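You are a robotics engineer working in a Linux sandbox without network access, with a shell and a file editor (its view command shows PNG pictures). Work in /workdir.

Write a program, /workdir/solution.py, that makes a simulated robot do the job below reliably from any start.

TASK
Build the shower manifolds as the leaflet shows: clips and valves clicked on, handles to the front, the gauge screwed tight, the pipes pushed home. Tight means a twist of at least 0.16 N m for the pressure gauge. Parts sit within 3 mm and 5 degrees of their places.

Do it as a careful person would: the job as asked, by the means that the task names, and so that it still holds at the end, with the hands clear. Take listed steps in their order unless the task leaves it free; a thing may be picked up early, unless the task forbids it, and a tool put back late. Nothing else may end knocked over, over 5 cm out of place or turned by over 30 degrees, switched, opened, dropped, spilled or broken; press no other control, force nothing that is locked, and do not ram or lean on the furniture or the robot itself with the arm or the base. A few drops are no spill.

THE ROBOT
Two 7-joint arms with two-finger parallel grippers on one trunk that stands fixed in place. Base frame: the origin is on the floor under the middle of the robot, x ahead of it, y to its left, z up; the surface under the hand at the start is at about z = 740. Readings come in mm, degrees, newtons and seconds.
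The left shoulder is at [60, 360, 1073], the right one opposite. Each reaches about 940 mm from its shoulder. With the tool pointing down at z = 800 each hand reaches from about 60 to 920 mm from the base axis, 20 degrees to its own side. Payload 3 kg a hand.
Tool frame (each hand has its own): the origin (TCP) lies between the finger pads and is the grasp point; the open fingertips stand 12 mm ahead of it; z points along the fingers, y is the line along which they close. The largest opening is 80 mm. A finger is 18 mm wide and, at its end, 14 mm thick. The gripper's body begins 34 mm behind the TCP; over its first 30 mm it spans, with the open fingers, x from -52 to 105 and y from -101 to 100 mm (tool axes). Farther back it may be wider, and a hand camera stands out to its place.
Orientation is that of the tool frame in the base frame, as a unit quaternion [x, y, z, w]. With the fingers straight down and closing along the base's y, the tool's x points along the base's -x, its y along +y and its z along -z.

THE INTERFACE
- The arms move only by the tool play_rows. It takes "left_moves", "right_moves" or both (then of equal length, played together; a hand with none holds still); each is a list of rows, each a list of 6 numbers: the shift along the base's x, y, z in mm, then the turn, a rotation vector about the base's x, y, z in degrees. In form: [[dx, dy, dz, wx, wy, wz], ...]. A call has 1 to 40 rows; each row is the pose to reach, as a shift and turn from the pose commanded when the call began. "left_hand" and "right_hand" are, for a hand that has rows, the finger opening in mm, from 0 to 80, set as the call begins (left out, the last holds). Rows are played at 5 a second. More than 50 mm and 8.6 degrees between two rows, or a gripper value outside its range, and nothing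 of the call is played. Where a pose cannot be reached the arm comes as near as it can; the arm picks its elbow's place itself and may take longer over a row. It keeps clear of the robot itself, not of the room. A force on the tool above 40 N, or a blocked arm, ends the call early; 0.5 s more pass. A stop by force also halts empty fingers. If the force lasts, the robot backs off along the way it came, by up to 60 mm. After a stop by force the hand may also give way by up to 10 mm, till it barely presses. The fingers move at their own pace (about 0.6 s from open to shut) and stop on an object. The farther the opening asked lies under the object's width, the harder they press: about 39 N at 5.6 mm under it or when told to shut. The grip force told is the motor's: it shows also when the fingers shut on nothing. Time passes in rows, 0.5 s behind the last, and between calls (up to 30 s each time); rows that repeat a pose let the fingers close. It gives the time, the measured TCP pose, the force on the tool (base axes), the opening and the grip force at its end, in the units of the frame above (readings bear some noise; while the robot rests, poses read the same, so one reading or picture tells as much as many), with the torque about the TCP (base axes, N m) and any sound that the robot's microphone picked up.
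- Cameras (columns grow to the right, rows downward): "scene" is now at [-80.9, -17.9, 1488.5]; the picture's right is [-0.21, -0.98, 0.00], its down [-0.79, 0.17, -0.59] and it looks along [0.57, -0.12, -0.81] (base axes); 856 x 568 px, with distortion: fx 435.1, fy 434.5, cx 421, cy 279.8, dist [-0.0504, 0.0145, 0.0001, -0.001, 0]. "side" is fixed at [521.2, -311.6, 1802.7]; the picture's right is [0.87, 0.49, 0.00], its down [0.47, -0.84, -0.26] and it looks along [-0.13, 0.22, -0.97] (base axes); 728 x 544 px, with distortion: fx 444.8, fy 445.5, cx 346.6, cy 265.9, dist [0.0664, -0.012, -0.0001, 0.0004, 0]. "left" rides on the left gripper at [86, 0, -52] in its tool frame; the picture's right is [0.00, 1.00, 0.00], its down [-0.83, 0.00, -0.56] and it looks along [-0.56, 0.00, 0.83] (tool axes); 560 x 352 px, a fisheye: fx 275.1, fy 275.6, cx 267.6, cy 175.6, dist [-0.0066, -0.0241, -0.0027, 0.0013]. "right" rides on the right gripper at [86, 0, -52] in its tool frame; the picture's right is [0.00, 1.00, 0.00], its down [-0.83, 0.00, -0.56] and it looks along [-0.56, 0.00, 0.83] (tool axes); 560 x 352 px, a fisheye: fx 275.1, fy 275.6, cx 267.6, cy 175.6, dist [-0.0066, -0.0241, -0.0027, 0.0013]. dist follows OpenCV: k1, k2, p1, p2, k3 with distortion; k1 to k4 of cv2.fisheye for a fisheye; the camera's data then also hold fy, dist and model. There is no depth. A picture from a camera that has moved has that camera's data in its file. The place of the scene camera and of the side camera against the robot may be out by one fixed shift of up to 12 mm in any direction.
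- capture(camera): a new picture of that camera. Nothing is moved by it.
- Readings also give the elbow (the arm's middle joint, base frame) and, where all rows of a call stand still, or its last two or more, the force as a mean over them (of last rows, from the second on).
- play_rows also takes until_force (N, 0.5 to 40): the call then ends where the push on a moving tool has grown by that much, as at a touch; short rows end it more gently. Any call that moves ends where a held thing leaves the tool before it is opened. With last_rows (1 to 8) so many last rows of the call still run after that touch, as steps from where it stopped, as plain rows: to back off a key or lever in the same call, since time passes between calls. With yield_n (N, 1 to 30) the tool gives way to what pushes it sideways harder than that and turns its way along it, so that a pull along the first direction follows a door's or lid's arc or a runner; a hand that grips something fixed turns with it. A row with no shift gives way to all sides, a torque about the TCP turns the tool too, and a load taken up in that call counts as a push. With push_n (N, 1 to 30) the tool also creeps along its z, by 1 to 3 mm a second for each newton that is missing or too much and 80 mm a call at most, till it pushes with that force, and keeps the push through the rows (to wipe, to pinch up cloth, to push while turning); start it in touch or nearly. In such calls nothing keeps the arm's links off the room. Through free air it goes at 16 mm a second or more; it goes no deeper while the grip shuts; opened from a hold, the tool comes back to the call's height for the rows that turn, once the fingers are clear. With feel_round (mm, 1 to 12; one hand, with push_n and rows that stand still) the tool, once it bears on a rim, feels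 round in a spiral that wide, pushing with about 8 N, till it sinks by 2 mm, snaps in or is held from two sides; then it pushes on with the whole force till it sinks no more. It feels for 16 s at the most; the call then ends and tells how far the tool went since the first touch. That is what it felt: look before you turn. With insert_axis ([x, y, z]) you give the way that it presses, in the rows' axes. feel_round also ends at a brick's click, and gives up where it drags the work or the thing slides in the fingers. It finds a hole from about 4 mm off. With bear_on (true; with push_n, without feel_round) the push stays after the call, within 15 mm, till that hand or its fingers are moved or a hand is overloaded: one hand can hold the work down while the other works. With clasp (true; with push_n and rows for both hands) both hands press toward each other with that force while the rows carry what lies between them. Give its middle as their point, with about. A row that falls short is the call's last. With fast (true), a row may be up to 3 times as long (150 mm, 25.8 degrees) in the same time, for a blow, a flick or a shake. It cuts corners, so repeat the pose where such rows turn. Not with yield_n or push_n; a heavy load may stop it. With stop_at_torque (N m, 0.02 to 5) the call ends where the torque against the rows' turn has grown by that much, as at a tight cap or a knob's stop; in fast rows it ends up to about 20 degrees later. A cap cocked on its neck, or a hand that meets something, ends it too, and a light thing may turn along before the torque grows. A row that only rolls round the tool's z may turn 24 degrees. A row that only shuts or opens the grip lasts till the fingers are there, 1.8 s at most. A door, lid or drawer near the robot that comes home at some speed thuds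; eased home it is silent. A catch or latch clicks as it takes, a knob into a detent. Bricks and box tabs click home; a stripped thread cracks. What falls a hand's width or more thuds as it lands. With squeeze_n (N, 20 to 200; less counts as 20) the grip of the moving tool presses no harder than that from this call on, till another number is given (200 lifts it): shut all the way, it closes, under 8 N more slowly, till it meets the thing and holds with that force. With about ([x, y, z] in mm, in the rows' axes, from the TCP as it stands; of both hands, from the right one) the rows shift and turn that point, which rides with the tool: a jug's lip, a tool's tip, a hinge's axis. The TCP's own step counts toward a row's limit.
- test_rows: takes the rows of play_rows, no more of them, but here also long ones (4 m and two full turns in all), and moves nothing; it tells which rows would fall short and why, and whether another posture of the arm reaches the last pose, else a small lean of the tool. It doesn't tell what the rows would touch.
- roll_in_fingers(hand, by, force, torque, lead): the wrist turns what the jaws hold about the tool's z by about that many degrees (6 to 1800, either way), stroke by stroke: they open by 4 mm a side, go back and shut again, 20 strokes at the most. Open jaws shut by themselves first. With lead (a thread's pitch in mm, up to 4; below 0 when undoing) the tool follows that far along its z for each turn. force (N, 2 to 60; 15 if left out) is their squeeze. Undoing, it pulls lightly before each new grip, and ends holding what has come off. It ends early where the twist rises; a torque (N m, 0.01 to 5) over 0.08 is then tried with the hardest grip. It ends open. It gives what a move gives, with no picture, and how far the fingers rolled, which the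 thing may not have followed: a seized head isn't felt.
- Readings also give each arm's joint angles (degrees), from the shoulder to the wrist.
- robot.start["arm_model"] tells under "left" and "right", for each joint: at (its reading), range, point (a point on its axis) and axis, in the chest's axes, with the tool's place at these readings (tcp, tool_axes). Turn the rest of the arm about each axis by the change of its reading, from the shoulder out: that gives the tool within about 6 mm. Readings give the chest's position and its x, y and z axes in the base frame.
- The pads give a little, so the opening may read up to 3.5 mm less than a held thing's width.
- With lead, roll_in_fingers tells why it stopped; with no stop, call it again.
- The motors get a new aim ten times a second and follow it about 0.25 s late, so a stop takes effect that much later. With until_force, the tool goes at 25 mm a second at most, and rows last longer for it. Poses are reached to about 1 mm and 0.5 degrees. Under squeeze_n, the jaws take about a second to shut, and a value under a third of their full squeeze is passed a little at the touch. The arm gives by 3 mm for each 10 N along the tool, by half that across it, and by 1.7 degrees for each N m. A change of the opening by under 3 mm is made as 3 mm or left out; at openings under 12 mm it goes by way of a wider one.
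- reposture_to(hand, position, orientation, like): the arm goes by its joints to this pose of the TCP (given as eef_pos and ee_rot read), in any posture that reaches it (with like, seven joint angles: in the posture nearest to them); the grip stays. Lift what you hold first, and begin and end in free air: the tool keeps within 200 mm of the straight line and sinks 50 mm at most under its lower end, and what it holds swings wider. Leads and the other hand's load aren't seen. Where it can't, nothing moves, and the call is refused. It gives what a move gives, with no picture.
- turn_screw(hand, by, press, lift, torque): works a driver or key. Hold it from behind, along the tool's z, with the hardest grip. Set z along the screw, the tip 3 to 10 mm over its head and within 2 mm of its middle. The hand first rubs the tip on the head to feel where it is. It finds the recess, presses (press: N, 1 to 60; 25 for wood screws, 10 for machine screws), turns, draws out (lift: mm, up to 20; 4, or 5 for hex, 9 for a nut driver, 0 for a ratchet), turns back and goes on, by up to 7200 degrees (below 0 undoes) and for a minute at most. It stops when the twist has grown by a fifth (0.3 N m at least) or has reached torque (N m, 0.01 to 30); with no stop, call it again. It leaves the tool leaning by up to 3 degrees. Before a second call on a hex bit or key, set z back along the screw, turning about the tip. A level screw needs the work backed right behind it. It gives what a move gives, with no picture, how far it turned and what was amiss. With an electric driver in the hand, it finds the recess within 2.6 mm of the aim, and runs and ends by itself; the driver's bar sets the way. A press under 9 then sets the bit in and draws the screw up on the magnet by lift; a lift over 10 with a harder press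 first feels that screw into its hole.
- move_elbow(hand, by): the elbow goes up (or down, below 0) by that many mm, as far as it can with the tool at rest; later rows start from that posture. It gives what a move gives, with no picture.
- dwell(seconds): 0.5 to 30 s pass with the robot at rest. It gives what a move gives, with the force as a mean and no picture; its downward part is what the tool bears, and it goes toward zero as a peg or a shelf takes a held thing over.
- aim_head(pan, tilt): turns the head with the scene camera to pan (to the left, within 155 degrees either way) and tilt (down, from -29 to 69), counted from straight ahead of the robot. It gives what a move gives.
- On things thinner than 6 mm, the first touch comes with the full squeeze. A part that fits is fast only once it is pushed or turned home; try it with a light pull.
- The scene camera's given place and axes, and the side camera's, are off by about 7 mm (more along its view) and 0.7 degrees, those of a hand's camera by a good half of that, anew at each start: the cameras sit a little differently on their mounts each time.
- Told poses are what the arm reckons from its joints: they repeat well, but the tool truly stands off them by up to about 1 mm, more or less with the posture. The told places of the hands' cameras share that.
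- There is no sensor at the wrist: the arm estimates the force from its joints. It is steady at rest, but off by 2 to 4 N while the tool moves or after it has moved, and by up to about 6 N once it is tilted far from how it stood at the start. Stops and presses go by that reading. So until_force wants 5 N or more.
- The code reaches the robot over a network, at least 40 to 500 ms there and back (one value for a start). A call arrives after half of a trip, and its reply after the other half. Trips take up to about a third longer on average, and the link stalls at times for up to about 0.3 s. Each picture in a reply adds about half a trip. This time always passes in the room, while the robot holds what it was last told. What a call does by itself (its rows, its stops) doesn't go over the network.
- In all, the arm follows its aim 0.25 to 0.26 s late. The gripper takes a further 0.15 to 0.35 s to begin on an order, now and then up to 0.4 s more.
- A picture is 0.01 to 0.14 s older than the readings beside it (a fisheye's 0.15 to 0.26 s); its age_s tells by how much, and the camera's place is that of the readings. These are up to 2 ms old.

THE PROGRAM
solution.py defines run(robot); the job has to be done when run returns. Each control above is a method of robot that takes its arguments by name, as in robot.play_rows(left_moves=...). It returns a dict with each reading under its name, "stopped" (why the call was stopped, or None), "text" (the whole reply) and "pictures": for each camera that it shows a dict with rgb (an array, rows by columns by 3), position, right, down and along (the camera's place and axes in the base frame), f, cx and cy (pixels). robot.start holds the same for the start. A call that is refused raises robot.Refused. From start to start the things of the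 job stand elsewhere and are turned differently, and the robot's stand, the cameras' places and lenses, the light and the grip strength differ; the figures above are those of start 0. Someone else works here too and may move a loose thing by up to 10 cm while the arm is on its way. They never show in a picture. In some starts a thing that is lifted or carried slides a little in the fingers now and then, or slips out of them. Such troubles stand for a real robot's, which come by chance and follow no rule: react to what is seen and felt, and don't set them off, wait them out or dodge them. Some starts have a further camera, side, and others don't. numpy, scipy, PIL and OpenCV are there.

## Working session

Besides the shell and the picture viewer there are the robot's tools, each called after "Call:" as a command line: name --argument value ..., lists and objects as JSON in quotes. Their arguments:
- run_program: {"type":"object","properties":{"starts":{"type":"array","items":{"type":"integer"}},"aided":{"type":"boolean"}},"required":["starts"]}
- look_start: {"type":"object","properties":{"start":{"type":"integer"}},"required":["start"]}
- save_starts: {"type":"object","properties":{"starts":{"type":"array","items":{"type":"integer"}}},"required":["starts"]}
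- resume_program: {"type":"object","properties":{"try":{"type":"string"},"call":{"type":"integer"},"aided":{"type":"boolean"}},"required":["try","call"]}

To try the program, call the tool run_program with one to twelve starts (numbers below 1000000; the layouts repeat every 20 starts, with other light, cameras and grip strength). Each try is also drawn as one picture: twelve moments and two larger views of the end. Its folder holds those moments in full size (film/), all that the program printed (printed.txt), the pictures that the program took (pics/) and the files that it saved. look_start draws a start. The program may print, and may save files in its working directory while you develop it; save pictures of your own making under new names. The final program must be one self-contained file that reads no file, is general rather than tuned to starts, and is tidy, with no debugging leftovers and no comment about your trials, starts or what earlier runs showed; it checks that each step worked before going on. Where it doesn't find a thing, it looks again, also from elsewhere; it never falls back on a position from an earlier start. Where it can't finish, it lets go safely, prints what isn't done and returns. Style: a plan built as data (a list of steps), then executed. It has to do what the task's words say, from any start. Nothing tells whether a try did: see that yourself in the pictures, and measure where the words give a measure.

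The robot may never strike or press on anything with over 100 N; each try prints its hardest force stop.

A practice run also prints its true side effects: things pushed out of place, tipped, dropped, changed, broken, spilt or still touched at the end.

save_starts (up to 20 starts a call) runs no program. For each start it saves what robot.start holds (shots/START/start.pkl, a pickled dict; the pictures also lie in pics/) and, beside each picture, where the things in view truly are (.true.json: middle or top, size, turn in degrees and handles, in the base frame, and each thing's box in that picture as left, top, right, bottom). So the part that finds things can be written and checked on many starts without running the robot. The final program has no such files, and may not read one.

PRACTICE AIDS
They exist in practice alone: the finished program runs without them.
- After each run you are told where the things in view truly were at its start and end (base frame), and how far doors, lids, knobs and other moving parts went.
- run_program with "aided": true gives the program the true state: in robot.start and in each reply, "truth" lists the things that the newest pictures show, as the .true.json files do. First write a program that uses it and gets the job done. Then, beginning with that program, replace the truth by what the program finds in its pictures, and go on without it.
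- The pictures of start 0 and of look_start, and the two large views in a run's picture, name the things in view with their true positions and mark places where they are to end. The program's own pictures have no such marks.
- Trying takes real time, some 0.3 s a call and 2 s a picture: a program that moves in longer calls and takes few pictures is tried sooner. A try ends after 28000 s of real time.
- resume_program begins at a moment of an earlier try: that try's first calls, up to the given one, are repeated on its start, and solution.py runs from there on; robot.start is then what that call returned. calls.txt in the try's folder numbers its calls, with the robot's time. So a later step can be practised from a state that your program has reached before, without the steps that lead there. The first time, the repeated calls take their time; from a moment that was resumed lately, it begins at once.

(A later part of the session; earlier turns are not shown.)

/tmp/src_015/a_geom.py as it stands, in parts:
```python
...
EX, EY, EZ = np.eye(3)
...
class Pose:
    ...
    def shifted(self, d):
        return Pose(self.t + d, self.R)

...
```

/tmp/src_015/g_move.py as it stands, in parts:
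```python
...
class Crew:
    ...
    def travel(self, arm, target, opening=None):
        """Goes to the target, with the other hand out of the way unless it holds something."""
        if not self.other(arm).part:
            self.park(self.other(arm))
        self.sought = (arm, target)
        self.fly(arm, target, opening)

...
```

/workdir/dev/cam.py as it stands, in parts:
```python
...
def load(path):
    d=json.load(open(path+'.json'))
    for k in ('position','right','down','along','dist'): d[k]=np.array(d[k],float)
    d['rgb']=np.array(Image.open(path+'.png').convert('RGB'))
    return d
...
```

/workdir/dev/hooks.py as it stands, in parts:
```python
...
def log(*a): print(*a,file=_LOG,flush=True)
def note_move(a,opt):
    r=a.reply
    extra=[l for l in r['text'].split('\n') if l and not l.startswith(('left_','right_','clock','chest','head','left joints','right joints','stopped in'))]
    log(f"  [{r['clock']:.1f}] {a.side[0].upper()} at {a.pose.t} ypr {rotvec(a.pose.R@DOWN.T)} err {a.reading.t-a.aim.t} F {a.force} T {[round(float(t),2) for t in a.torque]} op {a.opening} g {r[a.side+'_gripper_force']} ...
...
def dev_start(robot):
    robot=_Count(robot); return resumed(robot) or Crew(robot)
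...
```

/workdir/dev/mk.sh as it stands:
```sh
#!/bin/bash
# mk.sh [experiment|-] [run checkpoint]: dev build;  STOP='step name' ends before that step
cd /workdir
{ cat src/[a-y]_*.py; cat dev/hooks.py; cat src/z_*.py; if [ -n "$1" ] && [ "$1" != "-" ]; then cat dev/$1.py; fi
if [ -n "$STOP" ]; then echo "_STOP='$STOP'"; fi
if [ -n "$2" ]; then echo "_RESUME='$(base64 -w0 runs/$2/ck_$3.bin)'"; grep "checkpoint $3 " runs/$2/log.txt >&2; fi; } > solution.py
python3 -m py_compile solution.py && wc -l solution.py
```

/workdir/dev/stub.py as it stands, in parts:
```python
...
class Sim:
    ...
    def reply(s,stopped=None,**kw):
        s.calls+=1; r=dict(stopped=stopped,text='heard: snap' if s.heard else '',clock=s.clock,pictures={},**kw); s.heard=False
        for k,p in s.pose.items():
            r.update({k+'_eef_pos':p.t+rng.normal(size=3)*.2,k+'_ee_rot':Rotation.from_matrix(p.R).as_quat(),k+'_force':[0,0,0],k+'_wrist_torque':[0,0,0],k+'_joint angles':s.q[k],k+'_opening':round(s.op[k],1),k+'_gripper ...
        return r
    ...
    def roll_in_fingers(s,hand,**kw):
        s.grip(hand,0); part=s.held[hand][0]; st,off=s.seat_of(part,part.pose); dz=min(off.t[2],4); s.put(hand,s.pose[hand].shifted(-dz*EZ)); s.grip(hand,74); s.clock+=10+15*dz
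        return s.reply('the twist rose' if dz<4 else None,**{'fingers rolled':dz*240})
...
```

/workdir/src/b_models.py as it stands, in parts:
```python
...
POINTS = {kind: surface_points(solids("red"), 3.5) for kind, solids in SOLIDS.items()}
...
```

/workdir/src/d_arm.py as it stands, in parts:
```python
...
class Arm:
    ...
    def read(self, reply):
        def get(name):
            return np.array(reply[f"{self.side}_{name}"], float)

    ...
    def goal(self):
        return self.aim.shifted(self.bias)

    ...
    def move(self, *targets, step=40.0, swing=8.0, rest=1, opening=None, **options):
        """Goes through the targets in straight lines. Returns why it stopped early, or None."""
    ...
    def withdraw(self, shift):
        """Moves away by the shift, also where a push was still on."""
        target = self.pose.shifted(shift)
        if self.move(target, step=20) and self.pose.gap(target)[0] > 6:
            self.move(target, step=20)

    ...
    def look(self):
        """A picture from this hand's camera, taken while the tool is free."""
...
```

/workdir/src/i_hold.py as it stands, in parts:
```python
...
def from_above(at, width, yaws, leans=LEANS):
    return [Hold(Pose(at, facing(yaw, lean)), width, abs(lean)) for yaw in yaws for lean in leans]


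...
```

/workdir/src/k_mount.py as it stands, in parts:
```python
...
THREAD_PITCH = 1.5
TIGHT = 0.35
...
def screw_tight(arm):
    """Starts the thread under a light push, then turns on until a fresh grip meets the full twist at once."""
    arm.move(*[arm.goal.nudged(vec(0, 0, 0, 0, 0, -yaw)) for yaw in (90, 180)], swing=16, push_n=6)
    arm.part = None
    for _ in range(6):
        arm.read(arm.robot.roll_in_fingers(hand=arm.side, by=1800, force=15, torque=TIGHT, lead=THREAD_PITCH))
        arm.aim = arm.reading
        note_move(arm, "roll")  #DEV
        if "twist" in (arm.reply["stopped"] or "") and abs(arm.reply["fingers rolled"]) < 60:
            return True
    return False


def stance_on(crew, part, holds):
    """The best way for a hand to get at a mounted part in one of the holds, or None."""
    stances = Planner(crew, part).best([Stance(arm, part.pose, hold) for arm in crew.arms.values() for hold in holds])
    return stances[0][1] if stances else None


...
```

Call:
run_program --starts '[100,101,102,104,106,109,111,112,113,114]' --aided true

```text
start 100: the program ran to its end; ended at 784 s after 438 calls; force stops 0; side effects: none; picture: runs/022_start100/film.png
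truly, at the start (base frame, mm): hot manifold middle [460.0, 282.0, 785.0], turned 1.0 degrees; red pipe tail middle [553.0, -386.0, 797.0], turned -90.0 degrees; red pipe tail middle [553.0, -461.0, 797.0], turned -90.0 degrees; cold manifold middle [461.0, 201.0, 785.0], turned 1.0 degrees; blue pipe tail middle [478.0, -386.0, 797.0], turned -90.0 degrees; blue pipe tail middle [478.0, -461.0, 797.0], turned -90.0 degrees; blue pipe tail middle [479.0, -536.0, 797.0], turned -90.0 degrees; red push-fit valve middle [395.0, -387.0, 784.0], turned -90.0 degrees; red push-fit valve middle [395.0, -462.0, 784.0], turned -90.0 degrees; blue push-fit valve middle [315.0, -388.0, 784.0], turned -90.0 degrees; blue push-fit valve middle [315.0, -463.0, 784.0], turned -90.0 degrees; blue push-fit valve middle [316.0, -538.0, 784.0], turned -90.0 degrees; saddle clip middle [347.0, 122.0, 767.0], turned -89.0 degrees; saddle clip middle [427.0, 123.0, 767.0], turned -89.0 degrees; saddle clip middle [507.0, 124.0, 767.0], turned -89.0 degrees; saddle clip middle [599.0, 136.0, 760.0], turned -123.0 degrees
truly, at the end (base frame, mm): hot manifold middle [505.0, -89.0, 784.0], turned -90.0 degrees; red pipe tail middle [506.0, -112.0, 876.0], turned -91.0 degrees; red pipe tail middle [505.0, -56.0, 876.0], turned -89.0 degrees; cold manifold middle [395.0, -90.0, 784.0], turned -90.0 degrees; blue pipe tail middle [395.0, -55.0, 876.0], turned -89.0 degrees; blue pipe tail middle [396.0, -110.0, 876.0], turned -90.0 degrees; blue pipe tail middle [396.0, -167.0, 876.0], turned -89.0 degrees; red push-fit valve middle [498.0, -110.0, 821.0], turned -94.0 degrees; red push-fit valve middle [498.0, -55.0, 821.0], turned -90.0 degrees; blue push-fit valve middle [387.0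, -56.0, 821.0], turned -89.0 degrees; blue push-fit valve middle [388.0, -110.0, 821.0], turned -93.0 degrees; blue push-fit valve middle [388.0, -166.0, 821.0], turned -89.0 degrees; saddle clip middle [395.0, -201.0, 777.0], turned -89.0 degrees; saddle clip middle [505.0, -17.0, 777.0], turned -90.0 degrees; saddle clip middle [395.0, -17.0, 777.0], turned -90.0 degrees; saddle clip middle [505.0, -201.0, 777.0], turned 90.0 degrees
blue valve 1: the blue valve slipped out of the fingers

start 101: the program ran to its end; ended at 662 s after 351 calls; force stops 0; side effects: none; picture: runs/022_start101/film.png
truly, at the start (base frame, mm): hot manifold middle [534.0, 238.0, 785.0], turned 0.0 degrees; red pipe tail middle [653.0, -405.0, 797.0], turned -92.0 degrees; red pipe tail middle [650.0, -480.0, 797.0], turned -92.0 degrees; cold manifold middle [534.0, 157.0, 785.0], turned 0.0 degrees; blue pipe tail middle [578.0, -402.0, 797.0], turned -92.0 degrees; blue pipe tail middle [575.0, -477.0, 797.0], turned -92.0 degrees; blue pipe tail middle [573.0, -552.0, 797.0], turned -92.0 degrees; red push-fit valve middle [496.0, -399.0, 784.0], turned -92.0 degrees; red push-fit valve middle [489.0, -469.0, 784.0], turned 45.0 degrees; blue push-fit valve middle [416.0, -396.0, 784.0], turned -92.0 degrees; blue push-fit valve middle [413.0, -471.0, 784.0], turned -92.0 degrees; blue push-fit valve middle [410.0, -546.0, 784.0], turned -92.0 degrees; saddle clip middle [444.0, 69.0, 760.0], turned 178.0 degrees; saddle clip middle [500.0, 80.0, 767.0], turned -90.0 degrees; saddle clip middle [580.0, 80.0, 767.0], turned -90.0 degrees; saddle clip middle [660.0, 80.0, 767.0], turned -90.0 degrees
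truly, at the end (base frame, mm): hot manifold middle [605.0, -140.0, 784.0], turned -90.0 degrees; red pipe tail middle [604.0, -161.0, 876.0], turned -92.0 degrees; red pipe tail middle [605.0, -107.0, 876.0], turned -90.0 degrees; cold manifold middle [495.0, -139.0, 784.0], turned -90.0 degrees; blue pipe tail middle [495.0, -106.0, 876.0], turned -91.0 degrees; blue pipe tail middle [496.0, -216.0, 876.0], turned -92.0 degrees; blue pipe tail middle [497.0, -160.0, 876.0], turned -92.0 degrees; red push-fit valve middle [597.0, -106.0, 821.0], turned -90.0 degrees; red push-fit valve middle [597.0, -161.0, 821.0], turned -91.0 degrees; blue push-fit valve middle [488.0, -105.0, 821.0], turned -90.0 degrees; blue push-fit valve middle [488.0, -160.0, 821.0], turned -90.0 degrees; blue push-fit valve middle [488.0, -215.0, 821.0], turned -90.0 degrees; saddle clip middle [605.0, -252.0, 777.0], turned 90.0 degrees; saddle clip middle [605.0, -68.0, 777.0], turned -90.0 degrees; saddle clip middle [495.0, -68.0, 777.0], turned -90.0 degrees; saddle clip middle [495.0, -252.0, 777.0], turned -90.0 degrees

start 102: the program ran to its end; ended at 687 s after 395 calls; force stops 0; side effects: none; picture: runs/022_start102/film.png
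truly, at the start (base frame, mm): hot manifold middle [558.0, 373.0, 785.0], turned 1.0 degrees; red pipe tail middle [643.0, -262.0, 797.0], turned -90.0 degrees; red pipe tail middle [643.0, -337.0, 797.0], turned -90.0 degrees; cold manifold middle [559.0, 292.0, 785.0], turned 1.0 degrees; blue pipe tail middle [568.0, -262.0, 797.0], turned -90.0 degrees; blue pipe tail middle [568.0, -337.0, 797.0], turned -90.0 degrees; blue pipe tail middle [568.0, -412.0, 797.0], turned -90.0 degrees; red push-fit valve middle [486.0, -261.0, 784.0], turned -90.0 degrees; red push-fit valve middle [486.0, -336.0, 784.0], turned -90.0 degrees; blue push-fit valve middle [406.0, -261.0, 784.0], turned -90.0 degrees; blue push-fit valve middle [406.0, -336.0, 784.0], turned -90.0 degrees; blue push-fit valve middle [405.0, -411.0, 784.0], turned -90.0 degrees; saddle clip middle [460.0, 214.0, 760.0], turned 88.0 degrees; saddle clip middle [526.0, 215.0, 767.0], turned -89.0 degrees; saddle clip middle [606.0, 215.0, 767.0], turned -89.0 degrees; saddle clip middle [702.0, 207.0, 760.0], turned -5.0 degrees
truly, at the end (base frame, mm): hot manifold middle [605.0, 12.0, 784.0], turned -90.0 degrees; red pipe tail middle [606.0, -9.0, 876.0], turned -91.0 degrees; red pipe tail middle [606.0, 45.0, 876.0], turned -90.0 degrees; cold manifold middle [496.0, 10.0, 784.0], turned -90.0 degrees; blue pipe tail middle [495.0, -11.0, 876.0], turned -91.0 degrees; blue pipe tail middle [497.0, -65.0, 876.0], turned -90.0 degrees; blue pipe tail middle [496.0, 44.0, 876.0], turned -90.0 degrees; red push-fit valve middle [598.0, 46.0, 821.0], turned -91.0 degrees; red push-fit valve middle [598.0, -9.0, 821.0], turned -91.0 degrees; blue push-fit valve middle [488.0, 44.0, 821.0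], turned -91.0 degrees; blue push-fit valve middle [488.0, -65.0, 821.0], turned -91.0 degrees; blue push-fit valve middle [488.0, -11.0, 821.0], turned -91.0 degrees; saddle clip middle [495.0, -102.0, 777.0], turned 90.0 degrees; saddle clip middle [605.0, 82.0, 777.0], turned -90.0 degrees; saddle clip middle [495.0, 82.0, 777.0], turned -90.0 degrees; saddle clip middle [605.0, -102.0, 777.0], turned 90.0 degrees

start 104: the program ran to its end; ended at 790 s after 432 calls; force stops 0; side effects: none; picture: runs/022_start104/film.png
truly, at the start (base frame, mm): hot manifold middle [476.0, 429.0, 785.0], turned -1.0 degrees; red pipe tail middle [604.0, -254.0, 797.0], turned -96.0 degrees; red pipe tail middle [597.0, -328.0, 797.0], turned -96.0 degrees; cold manifold middle [474.0, 348.0, 785.0], turned -1.0 degrees; blue pipe tail middle [530.0, -246.0, 797.0], turned -96.0 degrees; blue pipe tail middle [522.0, -321.0, 797.0], turned -96.0 degrees; blue pipe tail middle [515.0, -396.0, 797.0], turned -96.0 degrees; red push-fit valve middle [424.0, -255.0, 763.0], turned -134.0 degrees; red push-fit valve middle [440.0, -313.0, 784.0], turned -96.0 degrees; blue push-fit valve middle [368.0, -230.0, 784.0], turned -96.0 degrees; blue push-fit valve middle [360.0, -305.0, 784.0], turned -96.0 degrees; blue push-fit valve middle [353.0, -379.0, 784.0], turned -96.0 degrees; saddle clip middle [374.0, 274.0, 760.0], turned 146.0 degrees; saddle clip middle [439.0, 272.0, 767.0], turned -91.0 degrees; saddle clip middle [519.0, 270.0, 767.0], turned -91.0 degrees; saddle clip middle [599.0, 269.0, 767.0], turned -91.0 degrees
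truly, at the end (base frame, mm): hot manifold middle [555.0, 62.0, 784.0], turned -90.0 degrees; red pipe tail middle [555.0, 96.0, 876.0], turned -93.0 degrees; red pipe tail middle [556.0, 42.0, 876.0], turned -96.0 degrees; cold manifold middle [445.0, 60.0, 784.0], turned -90.0 degrees; blue pipe tail middle [446.0, 39.0, 876.0], turned -94.0 degrees; blue pipe tail middle [446.0, 95.0, 876.0], turned -93.0 degrees; blue pipe tail middle [447.0, -16.0, 876.0], turned -119.0 degrees; red push-fit valve middle [548.0, 42.0, 821.0], turned -91.0 degrees; red push-fit valve middle [547.0, 96.0, 821.0], turned -90.0 degrees; blue push-fit valve middle [438.0, 94.0, 821.0], turned -89.0 degrees; blue push-fit valve middle [438.0, 39.0, 821.0], turned -89.0 degrees; blue push-fit valve middle [438.0, -15.0, 821.0], turned -91.0 degrees; saddle clip middle [555.0, -52.0, 777.0], turned -90.0 degrees; saddle clip middle [445.0, 132.0, 777.0], turned -90.0 degrees; saddle clip middle [555.0, 132.0, 777.0], turned -91.0 degrees; saddle clip middle [445.0, -52.0, 777.0], turned -90.0 degrees
blue pipe 3: no part for the blue pipe 3 is in sight

start 106: the program ran to its end; ended at 753 s after 383 calls; force stops 2, the hardest at 40 N; side effects: none; picture: runs/022_start106/film.png
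truly, at the start (base frame, mm): hot manifold middle [511.0, 228.0, 785.0], turned 2.0 degrees; red pipe tail middle [652.0, -425.0, 797.0], turned -88.0 degrees; red pipe tail middle [654.0, -500.0, 797.0], turned -88.0 degrees; cold manifold middle [514.0, 147.0, 785.0], turned 2.0 degrees; blue pipe tail middle [577.0, -428.0, 797.0], turned -88.0 degrees; blue pipe tail middle [579.0, -503.0, 797.0], turned -88.0 degrees; blue pipe tail middle [582.0, -578.0, 797.0], turned -88.0 degrees; red push-fit valve middle [494.0, -431.0, 784.0], turned -88.0 degrees; red push-fit valve middle [497.0, -506.0, 784.0], turned -88.0 degrees; blue push-fit valve middle [414.0, -434.0, 784.0], turned -88.0 degrees; blue push-fit valve middle [417.0, -508.0, 784.0], turned -88.0 degrees; blue push-fit valve middle [419.0, -583.0, 784.0], turned -88.0 degrees; saddle clip middle [402.0, 67.0, 767.0], turned -88.0 degrees; saddle clip middle [501.0, 63.0, 760.0], turned -65.0 degrees; saddle clip middle [580.0, 60.0, 760.0], turned -155.0 degrees; saddle clip middle [642.0, 75.0, 767.0], turned -88.0 degrees
truly, at the end (base frame, mm): hot manifold middle [605.0, -140.0, 784.0], turned -90.0 degrees; red pipe tail middle [606.0, -161.0, 876.0], turned -90.0 degrees; red pipe tail middle [606.0, -106.0, 876.0], turned -89.0 degrees; cold manifold middle [495.0, -140.0, 784.0], turned -90.0 degrees; blue pipe tail middle [495.0, -106.0, 876.0], turned -89.0 degrees; blue pipe tail middle [495.0, -215.0, 876.0], turned -88.0 degrees; blue pipe tail middle [495.0, -161.0, 876.0], turned -89.0 degrees; red push-fit valve middle [598.0, -106.0, 821.0], turned -91.0 degrees; red push-fit valve middle [597.0, -161.0, 821.0], turned -91.0 degrees; blue push-fit valve middle [487.0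, -106.0, 821.0], turned -90.0 degrees; blue push-fit valve middle [487.0, -216.0, 821.0], turned -90.0 degrees; blue push-fit valve middle [487.0, -161.0, 821.0], turned -91.0 degrees; saddle clip middle [605.0, -68.0, 777.0], turned -90.0 degrees; saddle clip middle [495.0, -252.0, 777.0], turned 90.0 degrees; saddle clip middle [605.0, -252.0, 777.0], turned 90.0 degrees; saddle clip middle [495.0, -68.0, 777.0], turned -90.0 degrees

start 109: the program ran to its end; ended at 758 s after 410 calls; force stops 0; side effects: none; picture: runs/022_start109/film.png
truly, at the start (base frame, mm): hot manifold middle [468.0, 378.0, 785.0], turned 2.0 degrees; red pipe tail middle [604.0, -294.0, 797.0], turned -94.0 degrees; red pipe tail middle [598.0, -368.0, 797.0], turned -94.0 degrees; cold manifold middle [471.0, 297.0, 785.0], turned 2.0 degrees; blue pipe tail middle [529.0, -288.0, 797.0], turned -94.0 degrees; blue pipe tail middle [524.0, -363.0, 797.0], turned -94.0 degrees; blue pipe tail middle [518.0, -437.0, 797.0], turned -94.0 degrees; red push-fit valve middle [447.0, -281.0, 784.0], turned -94.0 degrees; red push-fit valve middle [441.0, -356.0, 784.0], turned -94.0 degrees; blue push-fit valve middle [367.0, -275.0, 784.0], turned -94.0 degrees; blue push-fit valve middle [386.0, -318.0, 763.0], turned 43.0 degrees; blue push-fit valve middle [356.0, -425.0, 784.0], turned -94.0 degrees; saddle clip middle [359.0, 216.0, 767.0], turned -88.0 degrees; saddle clip middle [439.0, 219.0, 767.0], turned -88.0 degrees; saddle clip middle [519.0, 222.0, 767.0], turned -88.0 degrees; saddle clip middle [599.0, 224.0, 767.0], turned -88.0 degrees
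truly, at the end (base frame, mm): hot manifold middle [555.0, 10.0, 784.0], turned -90.0 degrees; red pipe tail middle [555.0, -12.0, 876.0], turned -94.0 degrees; red pipe tail middle [555.0, 44.0, 876.0], turned -94.0 degrees; cold manifold middle [445.0, 10.0, 784.0], turned -90.0 degrees; blue pipe tail middle [445.0, -68.0, 876.0], turned -90.0 degrees; blue pipe tail middle [445.0, -12.0, 876.0], turned -95.0 degrees; blue pipe tail middle [445.0, 43.0, 876.0], turned -95.0 degrees; red push-fit valve middle [547.0, 44.0, 821.0], turned -90.0 degrees; red push-fit valve middle [547.0, -11.0, 821.0], turned -89.0 degrees; blue push-fit valve middle [437.0, 44.0, 821.0], turned -90.0 degrees; blue push-fit valve middle [437.0, -67.0, 821.0], turned -91.0 degrees; blue push-fit valve middle [437.0, -12.0, 821.0], turned -89.0 degrees; saddle clip middle [555.0, -102.0, 778.0], turned -90.0 degrees; saddle clip middle [445.0, 82.0, 777.0], turned -90.0 degrees; saddle clip middle [555.0, 82.0, 777.0], turned -90.0 degrees; saddle clip middle [445.0, -102.0, 777.0], turned -90.0 degrees
hot manifold: the red manifold slipped out of the fingers
blue valve 3: the blue valve slipped out of the fingers

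start 111: the program ran to its end; ended at 1486 s after 857 calls; force stops 1, the hardest at 40 N; side effects: mf blue valve2 on the floor; picture: runs/022_start111/film.png
truly, at the start (base frame, mm): hot manifold middle [523.0, 336.0, 785.0], turned -1.0 degrees; red pipe tail middle [606.0, -331.0, 797.0], turned -91.0 degrees; red pipe tail middle [605.0, -406.0, 797.0], turned -91.0 degrees; cold manifold middle [522.0, 255.0, 785.0], turned -1.0 degrees; blue pipe tail middle [531.0, -330.0, 797.0], turned -91.0 degrees; blue pipe tail middle [530.0, -405.0, 797.0], turned -91.0 degrees; blue pipe tail middle [529.0, -480.0, 797.0], turned -91.0 degrees; red push-fit valve middle [448.0, -329.0, 784.0], turned -91.0 degrees; red push-fit valve middle [447.0, -404.0, 784.0], turned -91.0 degrees; blue push-fit valve middle [368.0, -328.0, 784.0], turned -91.0 degrees; blue push-fit valve middle [367.0, -403.0, 784.0], turned -91.0 degrees; blue push-fit valve middle [366.0, -478.0, 784.0], turned -91.0 degrees; saddle clip middle [407.0, 179.0, 767.0], turned -91.0 degrees; saddle clip middle [487.0, 178.0, 767.0], turned -91.0 degrees; saddle clip middle [563.0, 166.0, 760.0], turned 48.0 degrees; saddle clip middle [647.0, 176.0, 767.0], turned -91.0 degrees
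truly, at the end (base frame, mm): hot manifold middle [555.0, -40.0, 784.0], turned -90.0 degrees; red pipe tail middle [606.0, -331.0, 797.0], turned -91.0 degrees; red pipe tail middle [605.0, -406.0, 797.0], turned -91.0 degrees; cold manifold middle [446.0, -40.0, 784.0], turned -90.0 degrees; blue pipe tail middle [531.0, -330.0, 797.0], turned -91.0 degrees; blue pipe tail middle [530.0, -405.0, 797.0], turned -91.0 degrees; blue pipe tail middle [529.0, -480.0, 797.0], turned -91.0 degrees; red push-fit valve middle [548.0, -6.0, 822.0], turned -90.0 degrees; red push-fit valve middle [547.0, -61.0, 821.0], turned -89.0 degrees; blue push-fit valve middle [438.0, -61.0, 821.0], turned -90.0 degrees; blue push-fit valve middle [438.0, -5.0, 821.0], turned -91.0 degrees; blue push-fit valve middle [146.0, -508.0, 11.0], turned -105.0 degrees; saddle clip middle [445.0, 33.0, 777.0], turned -90.0 degrees; saddle clip middle [555.0, 33.0, 777.0], turned -90.0 degrees; saddle clip middle [445.0, -151.0, 777.0], turned 90.0 degrees; saddle clip middle [555.0, -151.0, 777.0], turned 90.0 degrees
blue valve 1: the blue valve slipped out of the fingers
blue valve 3: no part for the blue valve 3 is in sight
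blue valve 3: no part for the blue valve 3 is in sight
blue valve 3: no part for the blue valve 3 is in sight
blue valve 3: no part for the blue valve 3 is in sight
blue valve 3: no part for the blue valve 3 is in sight
not done: blue valve 3, check before the pipes, red pipe 1, red pipe 2, blue pipe 1, blue pipe 2, blue pipe 3, final check, clearing the hands

start 112: the program ran to its end; ended at 701 s after 388 calls; force stops 0; side effects: none; picture: runs/022_start112/film.png
truly, at the start (base frame, mm): hot manifold middle [526.0, 334.0, 785.0], turned 0.0 degrees; red pipe tail middle [595.0, -340.0, 797.0], turned -88.0 degrees; red pipe tail middle [598.0, -415.0, 797.0], turned -88.0 degrees; cold manifold middle [526.0, 253.0, 785.0], turned 0.0 degrees; blue pipe tail middle [520.0, -342.0, 797.0], turned -88.0 degrees; blue pipe tail middle [523.0, -417.0, 797.0], turned -88.0 degrees; blue pipe tail middle [525.0, -492.0, 797.0], turned -88.0 degrees; red push-fit valve middle [437.0, -345.0, 784.0], turned -88.0 degrees; red push-fit valve middle [440.0, -420.0, 784.0], turned -88.0 degrees; blue push-fit valve middle [358.0, -348.0, 784.0], turned -88.0 degrees; blue push-fit valve middle [360.0, -423.0, 784.0], turned -88.0 degrees; blue push-fit valve middle [363.0, -498.0, 784.0], turned -88.0 degrees; saddle clip middle [412.0, 176.0, 767.0], turned -90.0 degrees; saddle clip middle [492.0, 176.0, 767.0], turned -90.0 degrees; saddle clip middle [572.0, 176.0, 767.0], turned -90.0 degrees; saddle clip middle [652.0, 176.0, 767.0], turned -90.0 degrees
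truly, at the end (base frame, mm): hot manifold middle [555.0, -41.0, 784.0], turned -90.0 degrees; red pipe tail middle [557.0, -6.0, 876.0], turned -89.0 degrees; red pipe tail middle [556.0, -62.0, 876.0], turned -89.0 degrees; cold manifold middle [445.0, -40.0, 784.0], turned -90.0 degrees; blue pipe tail middle [446.0, -6.0, 876.0], turned -89.0 degrees; blue pipe tail middle [445.0, -116.0, 876.0], turned -88.0 degrees; blue pipe tail middle [446.0, -62.0, 876.0], turned -89.0 degrees; red push-fit valve middle [548.0, -6.0, 821.0], turned -92.0 degrees; red push-fit valve middle [548.0, -62.0, 821.0], turned -91.0 degrees; blue push-fit valve middle [438.0, -116.0, 821.0], turned -90.0 degrees; blue push-fit valve middle [438.0, -61.0, 821.0], turned -90.0 degrees; blue push-fit valve middle [438.0, -6.0, 821.0], turned -91.0 degrees; saddle clip middle [555.0, 32.0, 777.0], turned -91.0 degrees; saddle clip middle [445.0, -152.0, 777.0], turned -90.0 degrees; saddle clip middle [445.0, 32.0, 777.0], turned -90.0 degrees; saddle clip middle [555.0, -152.0, 778.0], turned 90.0 degrees
hot manifold: the red manifold slipped out of the fingers

start 113: the program ran to its end; ended at 678 s after 357 calls; force stops 0; side effects: none; picture: runs/022_start113/film.png
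truly, at the start (base frame, mm): hot manifold middle [471.0, 382.0, 785.0], turned -1.0 degrees; red pipe tail middle [584.0, -280.0, 797.0], turned -91.0 degrees; red pipe tail middle [582.0, -355.0, 797.0], turned -91.0 degrees; cold manifold middle [469.0, 301.0, 785.0], turned -1.0 degrees; blue pipe tail middle [509.0, -278.0, 797.0], turned -91.0 degrees; blue pipe tail middle [507.0, -353.0, 797.0], turned -91.0 degrees; blue pipe tail middle [506.0, -428.0, 797.0], turned -91.0 degrees; red push-fit valve middle [426.0, -277.0, 784.0], turned -91.0 degrees; red push-fit valve middle [403.0, -369.0, 763.0], turned -143.0 degrees; blue push-fit valve middle [346.0, -275.0, 784.0], turned -91.0 degrees; blue push-fit valve middle [345.0, -350.0, 784.0], turned -91.0 degrees; blue push-fit valve middle [343.0, -425.0, 784.0], turned -91.0 degrees; saddle clip middle [353.0, 227.0, 767.0], turned -91.0 degrees; saddle clip middle [433.0, 225.0, 767.0], turned -91.0 degrees; saddle clip middle [513.0, 222.0, 767.0], turned -91.0 degrees; saddle clip middle [593.0, 220.0, 767.0], turned -91.0 degrees
truly, at the end (base frame, mm): hot manifold middle [554.0, 11.0, 784.0], turned -90.0 degrees; red pipe tail middle [555.0, 45.0, 876.0], turned -90.0 degrees; red pipe tail middle [555.0, -10.0, 876.0], turned -90.0 degrees; cold manifold middle [445.0, 11.0, 784.0], turned -90.0 degrees; blue pipe tail middle [446.0, 44.0, 876.0], turned -91.0 degrees; blue pipe tail middle [445.0, -66.0, 876.0], turned -89.0 degrees; blue pipe tail middle [445.0, -11.0, 876.0], turned -91.0 degrees; red push-fit valve middle [547.0, 46.0, 821.0], turned -91.0 degrees; red push-fit valve middle [547.0, -10.0, 821.0], turned -89.0 degrees; blue push-fit valve middle [437.0, -11.0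, 821.0], turned -89.0 degrees; blue push-fit valve middle [437.0, -65.0, 821.0], turned -89.0 degrees; blue push-fit valve middle [438.0, 45.0, 821.0], turned -91.0 degrees; saddle clip middle [554.0, -102.0, 777.0], turned -90.0 degrees; saddle clip middle [445.0, 82.0, 777.0], turned -90.0 degrees; saddle clip middle [555.0, 82.0, 777.0], turned -91.0 degrees; saddle clip middle [444.0, -102.0, 777.0], turned -90.0 degrees

start 114: the program ran to its end; ended at 727 s after 363 calls; force stops 1, the hardest at 40 N; side effects: none; picture: runs/022_start114/film.png
truly, at the start (base frame, mm): hot manifold middle [477.0, 224.0, 785.0], turned -1.0 degrees; red pipe tail middle [594.0, -404.0, 797.0], turned -89.0 degrees; red pipe tail middle [596.0, -479.0, 797.0], turned -89.0 degrees; cold manifold middle [475.0, 143.0, 785.0], turned -1.0 degrees; blue pipe tail middle [519.0, -405.0, 797.0], turned -89.0 degrees; blue pipe tail middle [521.0, -480.0, 797.0], turned -89.0 degrees; blue pipe tail middle [522.0, -555.0, 797.0], turned -89.0 degrees; red push-fit valve middle [437.0, -406.0, 784.0], turned -89.0 degrees; red push-fit valve middle [438.0, -481.0, 784.0], turned -89.0 degrees; blue push-fit valve middle [357.0, -408.0, 784.0], turned -89.0 degrees; blue push-fit valve middle [358.0, -483.0, 784.0], turned -89.0 degrees; blue push-fit valve middle [362.0, -547.0, 784.0], turned 17.0 degrees; saddle clip middle [359.0, 69.0, 767.0], turned -91.0 degrees; saddle clip middle [439.0, 67.0, 767.0], turned -91.0 degrees; saddle clip middle [519.0, 65.0, 767.0], turned -91.0 degrees; saddle clip middle [618.0, 73.0, 760.0], turned 111.0 degrees
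truly, at the end (base frame, mm): hot manifold middle [555.0, -140.0, 784.0], turned -90.0 degrees; red pipe tail middle [555.0, -161.0, 876.0], turned -90.0 degrees; red pipe tail middle [555.0, -106.0, 876.0], turned -89.0 degrees; cold manifold middle [446.0, -138.0, 784.0], turned -90.0 degrees; blue pipe tail middle [446.0, -104.0, 876.0], turned -90.0 degrees; blue pipe tail middle [447.0, -213.0, 876.0], turned -89.0 degrees; blue pipe tail middle [446.0, -159.0, 876.0], turned -89.0 degrees; red push-fit valve middle [548.0, -161.0, 821.0], turned -91.0 degrees; red push-fit valve middle [547.0, -106.0, 821.0], turned -90.0 degrees; blue push-fit valve middle [438.0, -214.0, 821.0], turned -89.0 degrees; blue push-fit valve middle [438.0, -159.0, 821.0], turned -90.0 degrees; blue push-fit valve middle [438.0, -104.0, 821.0], turned -90.0 degrees; saddle clip middle [445.0, -68.0, 777.0], turned -90.0 degrees; saddle clip middle [445.0, -252.0, 777.0], turned -90.0 degrees; saddle clip middle [555.0, -68.0, 777.0], turned -90.0 degrees; saddle clip middle [555.0, -252.0, 778.0], turned 90.0 degrees
```

```bash
cd /workdir; F='s/ T \[[^]]*\]//; s/ q \[[^]]*\]//; s/ err \[[^]]*\]//; s/ +/ /g; s/stopped in row [0-9]+ \((left|right) hand\): //'; for r in 109 112 114; do echo "--- $r"; sed -n '/## hot right clip/,/## gauge/p' runs/022_start$r/log.txt | sed -n '/touch/,$p' | grep -v picture | sed -E "$F" | cut -c1-150 | head -7; grep "sits hot right clip" runs/022_start$r/log.txt | tail -2; done; echo; grep -h "pushed" runs/022_start1*/log.txt | awk '{printf "%s/%s ",$2,$3} NR%14==0{print ""}'
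```

```text
--- 109
 touch 4.9
 [254.2] L at [ 554.4 -105. 788.7] ypr [ -1.8 -1.3 -90.5] F [-1. 0.9 2.2] op 50.3 g 32.0 {'until_force': 22} FORCE ['heard: snap']
 pushed 0.3 1
 [255.5] L at [ 554.4 -104. 788.7] ypr [ -1. -1.1 -90.5] F [-0.1 0.5 1. ] op 64.4 g 0.0 {'left_hand': 64.0} 
 [257.0] L at [ 554.2 -103.3 834.3] ypr [ -0.8 -0.8 -90.5] F [1.6 0.6 1. ] op 64.4 g 0.1 
 base 0.93 183 [-0.4 0.2 -0.1 -0.1]
 sits hot right clip 0.85 [-0. -1.6 -0.3] [-2.7 0.2 -0.9]
  sits hot right clip 0.76 [ 0.6 -0.   1. ] [-0.3 -1.3 -1.1]
  sits hot right clip 0.74 [1.  0.3 0.7] [ 0.1 -1.2 -1.6]
--- 112
 touch 1.3
 [257.9] L at [ 553.9 -152. 788.8] ypr [ 0.3 -0.1 -90.6] F [ 2.9 -3.1 -0.4] op 50.4 g 44.1 {'until_force': 22} FORCE ['heard: snap']
 pushed 0.2 1
 [259.1] L at [ 553.9 -151.6 788.4] ypr [ -0.1 -0.5 -90.6] F [ 1.7 -1.4 0.2] op 64.4 g 0.0 {'left_hand': 64.0} 
 [260.5] L at [ 553.6 -150.9 833.2] ypr [ -0.6 -0.9 -90.6] F [ 2. -0.8 -0.6] op 64.4 g 0.0 
 base 0.93 170 [-0. 0.2 -0.2 -0.1]
 sits hot right clip 0.91 [ 0.1 -0.6 -1.3] [ 1.3 -1. -0.2]
  sits hot right clip 0.8 [ 1.6 -1.4 -1. ] [-0.4 -1.4  0.9]
  sits hot right clip 0.74 [ 0.9 -0.2  0.5] [ 0.2 -1.2 -0.8]
--- 114
 touch 1.4
 [281.8] R at [ 554.1 -249.3 788.9] ypr [-0.4 -0.3 91. ] F [-1.4 1.1 2.3] op 50.4 g 36.9 {'until_force': 22} FORCE ['heard: snap']
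 pushed 0.3 1
 [283.0] R at [ 554.2 -249.4 788.9] ypr [ 0.1 -0.1 91. ] F [-0.6 1.2 1.4] op 64.5 g 0.0 {'right_hand': 64.0} 
 [284.6] R at [ 554.5 -249.1 833.9] ypr [ 0.5 0.1 91. ] F [ 0.3 1. -0.5] op 64.5 g 0.0 
 base 0.96 267 [ 0.1 0.1 0.4 -0. ]
 sits hot right clip 0.94 [-0.1 1.2 0.1] [2.3 0.1 1. ]
  sits hot right clip 0.86 [ 0.1 -0.2  1.8] [-0.3 -0.4 -0.8]
  sits hot right clip 0.77 [ 0.3 -0.1  1.3] [-0.2 -0.2 -1.1]

0.1/1 0.1/1 0.4/1 0.1/1 5.7/0 0.1/1 0.1/1 0.5/1 0.6/1 0.7/0 -0.2/0 0.6/0 -0.2/0 0.0/0 
0.4/1 0.4/1 -0.0/1 0.4/1 0.8/1 0.4/1 0.7/1 2.6/1 1.0/1 0.1/0 0.0/0 -0.1/0 0.3/0 -0.3/0 
0.3/1 0.5/1 -0.0/1 0.4/1 1.4/1 0.9/1 0.9/1 1.3/1 1.5/1 0.3/0 0.9/0 0.3/0 0.2/0 0.9/0 
-0.0/1 -0.3/1 2.0/0 0.0/1 0.6/1 0.8/1 0.6/1 0.3/1 0.2/1 -0.1/0 0.6/0 0.1/0 0.1/0 -0.6/0 
0.2/1 0.0/1 0.1/1 -0.0/1 6.1/0 0.4/1 0.8/1 1.0/1 0.6/1 -0.0/0 0.4/0 0.4/0 0.5/0 0.4/0 
0.2/1 -0.7/1 -0.2/1 0.3/1 0.3/1 0.4/1 0.7/1 -0.3/1 0.1/1 0.1/0 0.4/0 -0.1/0 -0.3/0 -0.8/0 
0.3/1 -0.1/1 0.2/1 -0.2/1 1.5/1 5.3/0 0.5/1 0.5/1 0.2/1 -0.1/1 -0.1/1 0.2/1 0.7/1 0.1/1 
0.6/1 -0.3/1 0.5/1 0.2/0 0.6/0 0.0/0 0.5/0 0.5/0 0.3/1 0.2/1 -0.0/1 0.1/1 0.5/1 0.3/1 
0.3/1 0.8/1 0.3/1 -0.1/0 0.2/0 0.1/0 0.2/0 -0.1/0 -0.2/1 0.2/1 -0.0/1 0.3/1 0.7/1 0.4/1 
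0.2/1 0.7/1 1.1/1 0.4/0 0.0/0 -0.3/0 0.5/0 0.5/0 
```

```bash
cd /workdir && cat > dev/tclip.py <<'EOF'
import sys,pickle,glob,numpy as np,re
for r in sys.argv[1:]:
    steps={}; cur=None
    for l in open(f'/workdir/runs/{r}/log.txt'):
        if l.startswith('## '): cur=l[3:].strip()
        m=re.search(r'picture (p\d+) off',l)
        if m: steps[m.group(1)]=cur
    last={}
    out=[]
    for f in sorted(glob.glob(f'/workdir/runs/{r}/p*.pkl')):
        p=pickle.load(open(f,'rb')); n=f[-8:-4]
        for t in p['truth'] or []:
            if 'clip' in t['name'] and t['centre'][2]>775 and t['centre'][2]<785:
                k=(round(t['centre'][0]/20),round(t['centre'][1]/20)); k=next((q for q in last if abs(q[0]-k[0])+abs(q[1]-k[1])<=2),k)
                v=(t['centre'],t.get('size'))
                if k not in last or last[k][0][2]!=v[0][2]: out.append(f"{n} {steps[n]} {v}")
                last[k]=v
    print(r); print('\n'.join('  '+o for o in out))
EOF
python3 dev/tclip.py 022_start109 022_start112 022_start114
```

```text
022_start109
  p034 cold left clip ([445.0, 82.0, 777.0], [16.0, 51.0, 30.0])
  p038 hot left clip ([555.0, 82.0, 777.0], [16.0, 51.0, 30.0])
  p041 cold right clip ([445.0, -102.0, 777.0], [16.0, 51.0, 30.0])
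  p044 hot right clip ([555.0, -102.0, 777.0], [16.0, 51.0, 30.0])
  p047 gauge ([555.0, -102.0, 778.0], [16.0, 51.0, 30.0])
022_start112
  p035 cold left clip ([445.0, 32.0, 777.0], [16.0, 51.0, 30.0])
  p038 hot left clip ([555.0, 32.0, 777.0], [16.0, 51.0, 30.0])
  p041 cold right clip ([445.0, -152.0, 777.0], [16.0, 51.0, 30.0])
  p046 hot right clip ([555.0, -152.0, 777.0], [16.0, 51.0, 30.0])
  p049 gauge ([555.0, -152.0, 778.0], [16.0, 51.0, 30.0])
022_start114
  p030 cold left clip ([445.0, -68.0, 777.0], [16.0, 51.0, 30.0])
  p033 hot left clip ([555.0, -68.0, 777.0], [16.0, 51.0, 30.0])
  p036 cold right clip ([445.0, -252.0, 777.0], [16.0, 51.0, 30.0])
  p043 hot right clip ([555.0, -252.0, 777.0], [16.0, 51.0, 30.0])
  p046 gauge ([555.0, -252.0, 778.0], [16.0, 51.0, 30.0])
```

```bash
cd /workdir && F='s/ q \[[^]]*\]//; s/ err \[[^]]*\]//; s/ +/ /g; s/stopped in row [0-9]+ \((left|right) hand\): //; s/the twist at the wrist rose to the torque asked for/TWIST/; s/fingers rolled/r/; s/right hand out of reach[^]]*/OOR/; s/ op [0-9.]+ g [0-9.]+//'; for r in 109 112 114 113 101; do echo "--- $r"; sed -n '/## gauge/,/## red valve 1/p' runs/022_start$r/log.txt | sed -n '/touch/,$p' | grep -v "picture\|base" | sed -E "$F" | cut -c1-190 | head -6; done; grep -n "picture p04[4-7]\|## gauge" runs/022_start109/log.txt | cut -c1-60
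```

```text
--- 109
 touch 6.6
 [281.4] R at [554.1 -65.6 833.4] ypr [ -0.3 0.3 -131.3] F [-1.5 -0.5 -2. ] T [0.1, -0.08, 0.12] {'push_n': 6} ['OOR]
 [347.0] R at [554.3 -65.9 828.5] ypr [ 0.3 0.3 -111.2] F [-1.5 0.2 0.5] T [-0.14, -0.2, 0.01] roll ['r: 880.0', 'strokes: 6']
 [396.9] R at [553.7 -67.2 827.2] ypr [ 0.2 -0.4 74.6] F [-1.8 -0.6 -1.3] T [0.07, -0.24, -0.01] roll TWIST ['r: 404.0', 'strokes: 5', 'stopped: the twist at the wrist rose to the torque ask
 [410.4] R at [554. -67.1 827.7] ypr [ 0.4 -0.4 70.2] F [-1.5 -0.3 -1.5] T [-0.04, -0.33, -0.08] roll TWIST ['r: 1.0', 'strokes: 2', 'stopped: the twist at the wrist rose to the torque asked
 [411.7] R at [554. -67.1 827.7] ypr [ 0.4 -0.4 70.2] F [-1.5 -0.1 -1.5] T [-0.06, -0.34, -0.09] {'right_hand': 63.0} 
--- 112
 touch 6.9
 [285.1] R at [ 553.7 -114.9 833.6] ypr [ -0.1 1.3 -137.4] F [-5.4 0.6 2.3] T [0.25, -0.14, 0.06] {'push_n': 6} ['OOR]
 [351.5] R at [ 553.4 -115.9 829. ] ypr [ 0.3 0.7 -117.7] F [-0.5 0.1 0.5] T [-0.15, 0.1, 0.05] roll ['r: 880.0', 'strokes: 6']
 [403.6] R at [ 553.4 -115.9 827.8] ypr [ 0.5 -0.6 79.6] F [0.7 0.1 0.7] T [-0.11, -0.09, -0.06] roll TWIST ['r: 379.0', 'strokes: 5', 'stopped: the twist at the wrist rose to the torque ask
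 [417.9] R at [ 552.6 -116.1 828.7] ypr [ 0.9 -0.7 76.8] F [1. 0.1 0. ] T [-0.02, 0.02, -0.08] roll TWIST ['r: 0.0', 'strokes: 2', 'stopped: the twist at the wrist rose to the torque asked f
 [419.1] R at [ 552.6 -116.1 828.7] ypr [ 0.9 -0.7 76.8] F [ 1.3 -0.3 0. ] T [0.02, 0.05, -0.08] {'right_hand': 63.0} 
--- 114
 touch 7.0
 [307.1] R at [ 553.8 -213.2 833.6] ypr [ 0.8 0.9 -149.5] F [-4.5 -2.1 4.2] T [0.66, 0.13, -0.01] {'push_n': 6} ['OOR]
 [373.7] R at [ 552.9 -215.7 829.9] ypr [ -0. -0. -129.8] F [0.9 2. 0.6] T [-0.06, 0.25, 0.03] roll ['r: 880.0', 'strokes: 6']
 [424.0] R at [ 553.5 -215.1 828.7] ypr [-0.6 -0.1 76.8] F [ 0.9 1.4 -0.2] T [-0.07, 0.16, 0.0] roll TWIST ['r: 379.0', 'strokes: 5', 'stopped: the twist at the wrist rose to the torque aske
 [438.3] R at [ 553.8 -215.5 828.8] ypr [-0.4 0. 71.4] F [0.5 2.1 1.3] T [-0.09, 0.11, 0.15] roll TWIST ['r: 2.0', 'strokes: 2', 'stopped: the twist at the wrist rose to the torque asked for
 [439.7] R at [ 553.7 -215.5 828.8] ypr [-0.4 0. 71.4] F [0.6 2.3 1.2] T [-0.11, 0.13, 0.16] {'right_hand': 63.0} 
--- 113
 touch 6.4
 [241.3] R at [555.8 -65.5 833.6] ypr [ -0.3 1. -131.1] F [-4.8 -0.1 -1.9] T [0.2, 0.32, 0.14] {'push_n': 6} ['OOR]
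 [307.1] R at [555.4 -65.6 830.6] ypr [ -0.5 -0.5 -112.2] F [ 0.2 0.7 -0.2] T [-0.1, -0.04, -0.01] roll ['r: 880.0', 'strokes: 6']
 [358.6] R at [555.3 -66.1 828.7] ypr [-0.2 0.4 46.9] F [ 0.2 1.4 -0.4] T [-0.08, 0.07, -0.1] roll TWIST ['r: 416.0', 'strokes: 5', 'stopped: the twist at the wrist rose to the torque asked 
 [372.4] R at [555.6 -66.5 828.7] ypr [-0.1 0.2 41.3] F [-0.8 0.4 0.4] T [-0.26, -0.06, -0.15] roll TWIST ['r: 2.0', 'strokes: 2', 'stopped: the twist at the wrist rose to the torque asked f
 [373.8] R at [555.6 -66.5 828.7] ypr [-0.1 0.2 41.3] F [-0.9 0.5 0.4] T [-0.28, -0.06, -0.14] {'right_hand': 63.0} 
--- 101
 touch 6.8
 [256.8] R at [ 606.2 -215.9 833.2] ypr [ -0.8 0.5 -147.7] F [-1.4 -1.4 2.3] T [0.39, 0.29, -0.02] {'push_n': 6} ['OOR]
 [321.9] R at [ 605.7 -216.3 829.2] ypr [ -0. 0.7 -127.7] F [-1.5 1.6 -1.4] T [-0.13, -0.15, -0.1] roll ['r: 880.0', 'strokes: 6']
 [379.8] R at [ 605.8 -215.6 828.5] ypr [ 1. -0.4 86.9] F [ 0. 0.2 -1.3] T [-0.07, 0.01, 0.01] roll TWIST ['r: 378.0', 'strokes: 6', 'stopped: the twist at the wrist rose to the torque asked
 [394.4] R at [ 605.7 -216.7 829.3] ypr [ 0.5 -0.6 75. ] F [ 0. -0.6 -0.7] T [-0.05, -0.07, 0.01] roll TWIST ['r: 1.0', 'strokes: 2', 'stopped: the twist at the wrist rose to the torque aske
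 [395.7] R at [ 605.7 -216.7 829.3] ypr [ 0.5 -0.6 75. ] F [ 0. -0.7 -0.8] T [-0.03, -0.08, 0.0] {'right_hand': 63.0} 
245:  [257.0] L picture p044 off [-0.2  1.   0.7] bias [-0.7
249:## gauge
253:  [265.1] R picture p045 off [-0.9  0.3 -0.7] bias [-0.2
259:  [275.1] R picture p046 off [-0.   0.   0.4] bias [-0.3
273:  [413.1] R picture p047 off [-0.5 -0.8 -0.4] bias [-0.2
```

```bash
cd /workdir && grep -h "heard" runs/022_start1{09,12,14}/log.txt | grep -o "'heard[^']*'" | sort | uniq -c; cat > dev/e14.py <<'EOF'

def run(robot):
    crew=dev_start(robot); b=crew.bench
    clip=b.mounted['hot right clip']
    def show(tag,arm):
        v=arm.look(); log('NOW',tag,[(t['name'][:8],t['centre'],t['yaw']) for t in arm.truth if np.hypot(*(np.array(t['centre'])-clip.middle)[:2])<14 or 'hot man' in t['name']]); return v
    stance = stance_on(crew, clip, from_above((0, 0, POINTS['clip'][:, 2].max() + 12), 0, range(0, 360, 30)))
    arm, tool = stance.arm, clip.pose @ stance.hold.tool
    crew.travel(arm, tool.shifted(25 * EZ), opening=0); show('before',arm)
    arm.move(tool.shifted(-9 * EZ), step=3, until_force=5); show('touch',arm)
    for f in (4,8,12,18,26):
        arm.move(push_n=f,rest=10); show(f,arm)
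    arm.move(arm.goal.shifted(25*EZ),step=3); arm.aim=arm.reading
    arm.withdraw(25*EZ); show('end',arm)
EOF
grep -B1 "## red valve 1" runs/022_start109/log.txt
```

```text
      3 'heard: pop'
     27 'heard: snap'
== checkpoint 10 call 193 picture 47 real 755 cpu 23
## red valve 1
```

```bash
cd /workdir && F='s/ q \[[^]]*\]//; s/ err \[[^]]*\]//; s/ +/ /g; s/the twist at the wrist rose to the torque asked for/TWIST/g'; grep -H "heard: pop" runs/*/log.txt | sed -E "$F" | cut -c1-330; echo; cat runs/*/log.txt | grep -o "'heard[^']*'" | sort | uniq -c
```

```text
runs/022_start109/log.txt: [281.4] R at [554.1 -65.6 833.4] ypr [ -0.3 0.3 -131.3] F [-1.5 -0.5 -2. ] T [0.1, -0.08, 0.12] op 48.8 g 32.1 {'push_n': 6} ['right hand out of reach, approached as far as the arm can: row 11 (row 11: joint 7 at its end (1 is at the shoulder); short by 0.0 mm and 4.0 degrees)', 'heard: pop']
runs/022_start112/log.txt: [285.1] R at [ 553.7 -114.9 833.6] ypr [ -0.1 1.3 -137.4] F [-5.4 0.6 2.3] T [0.25, -0.14, 0.06] op 49.0 g 43.5 {'push_n': 6} ['right hand out of reach, approached as far as the arm can: row 12 (row 12: joint 7 at its end (1 is at the shoulder); short by 0.0 mm and 13.0 degrees)', 'heard: pop']
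runs/022_start114/log.txt: [307.1] R at [ 553.8 -213.2 833.6] ypr [ 0.8 0.9 -149.5] F [-4.5 -2.1 4.2] T [0.66, 0.13, -0.01] op 49.1 g 36.1 {'push_n': 6} ['right hand out of reach, approached as far as the arm can: row 12 (row 12: joint 7 at its end (1 is at the shoulder); short by 0.0 mm and 1.0 degrees)', 'heard: pop']

      3 'heard: pop'
    173 'heard: snap'
```

```bash
cd /workdir && cat > dev/e14.py <<'EOF'

def screw_tight(arm):
    arm.part = None
    for _ in range(3):
        arm.read(arm.robot.roll_in_fingers(hand=arm.side, by=1800, force=15, torque=TIGHT, lead=THREAD_PITCH))
        arm.aim = arm.reading
        note_move(arm, "roll")
        if "twist" in (arm.reply["stopped"] or "") and abs(arm.reply["fingers rolled"]) < 60:
            return True
    return False
EOF
for r in 109 114; do grep -B1 "## gauge" runs/022_start$r/log.txt | head -1; done; STOP='red valve 1' dev/mk.sh e14 022_start109 9
```

```text
== checkpoint 9 call 174 picture 44 real 533 cpu 22
== checkpoint 8 call 177 picture 43 real 549 cpu 18
2227 solution.py== checkpoint 9 call 174 picture 44 real 533 cpu 22
```

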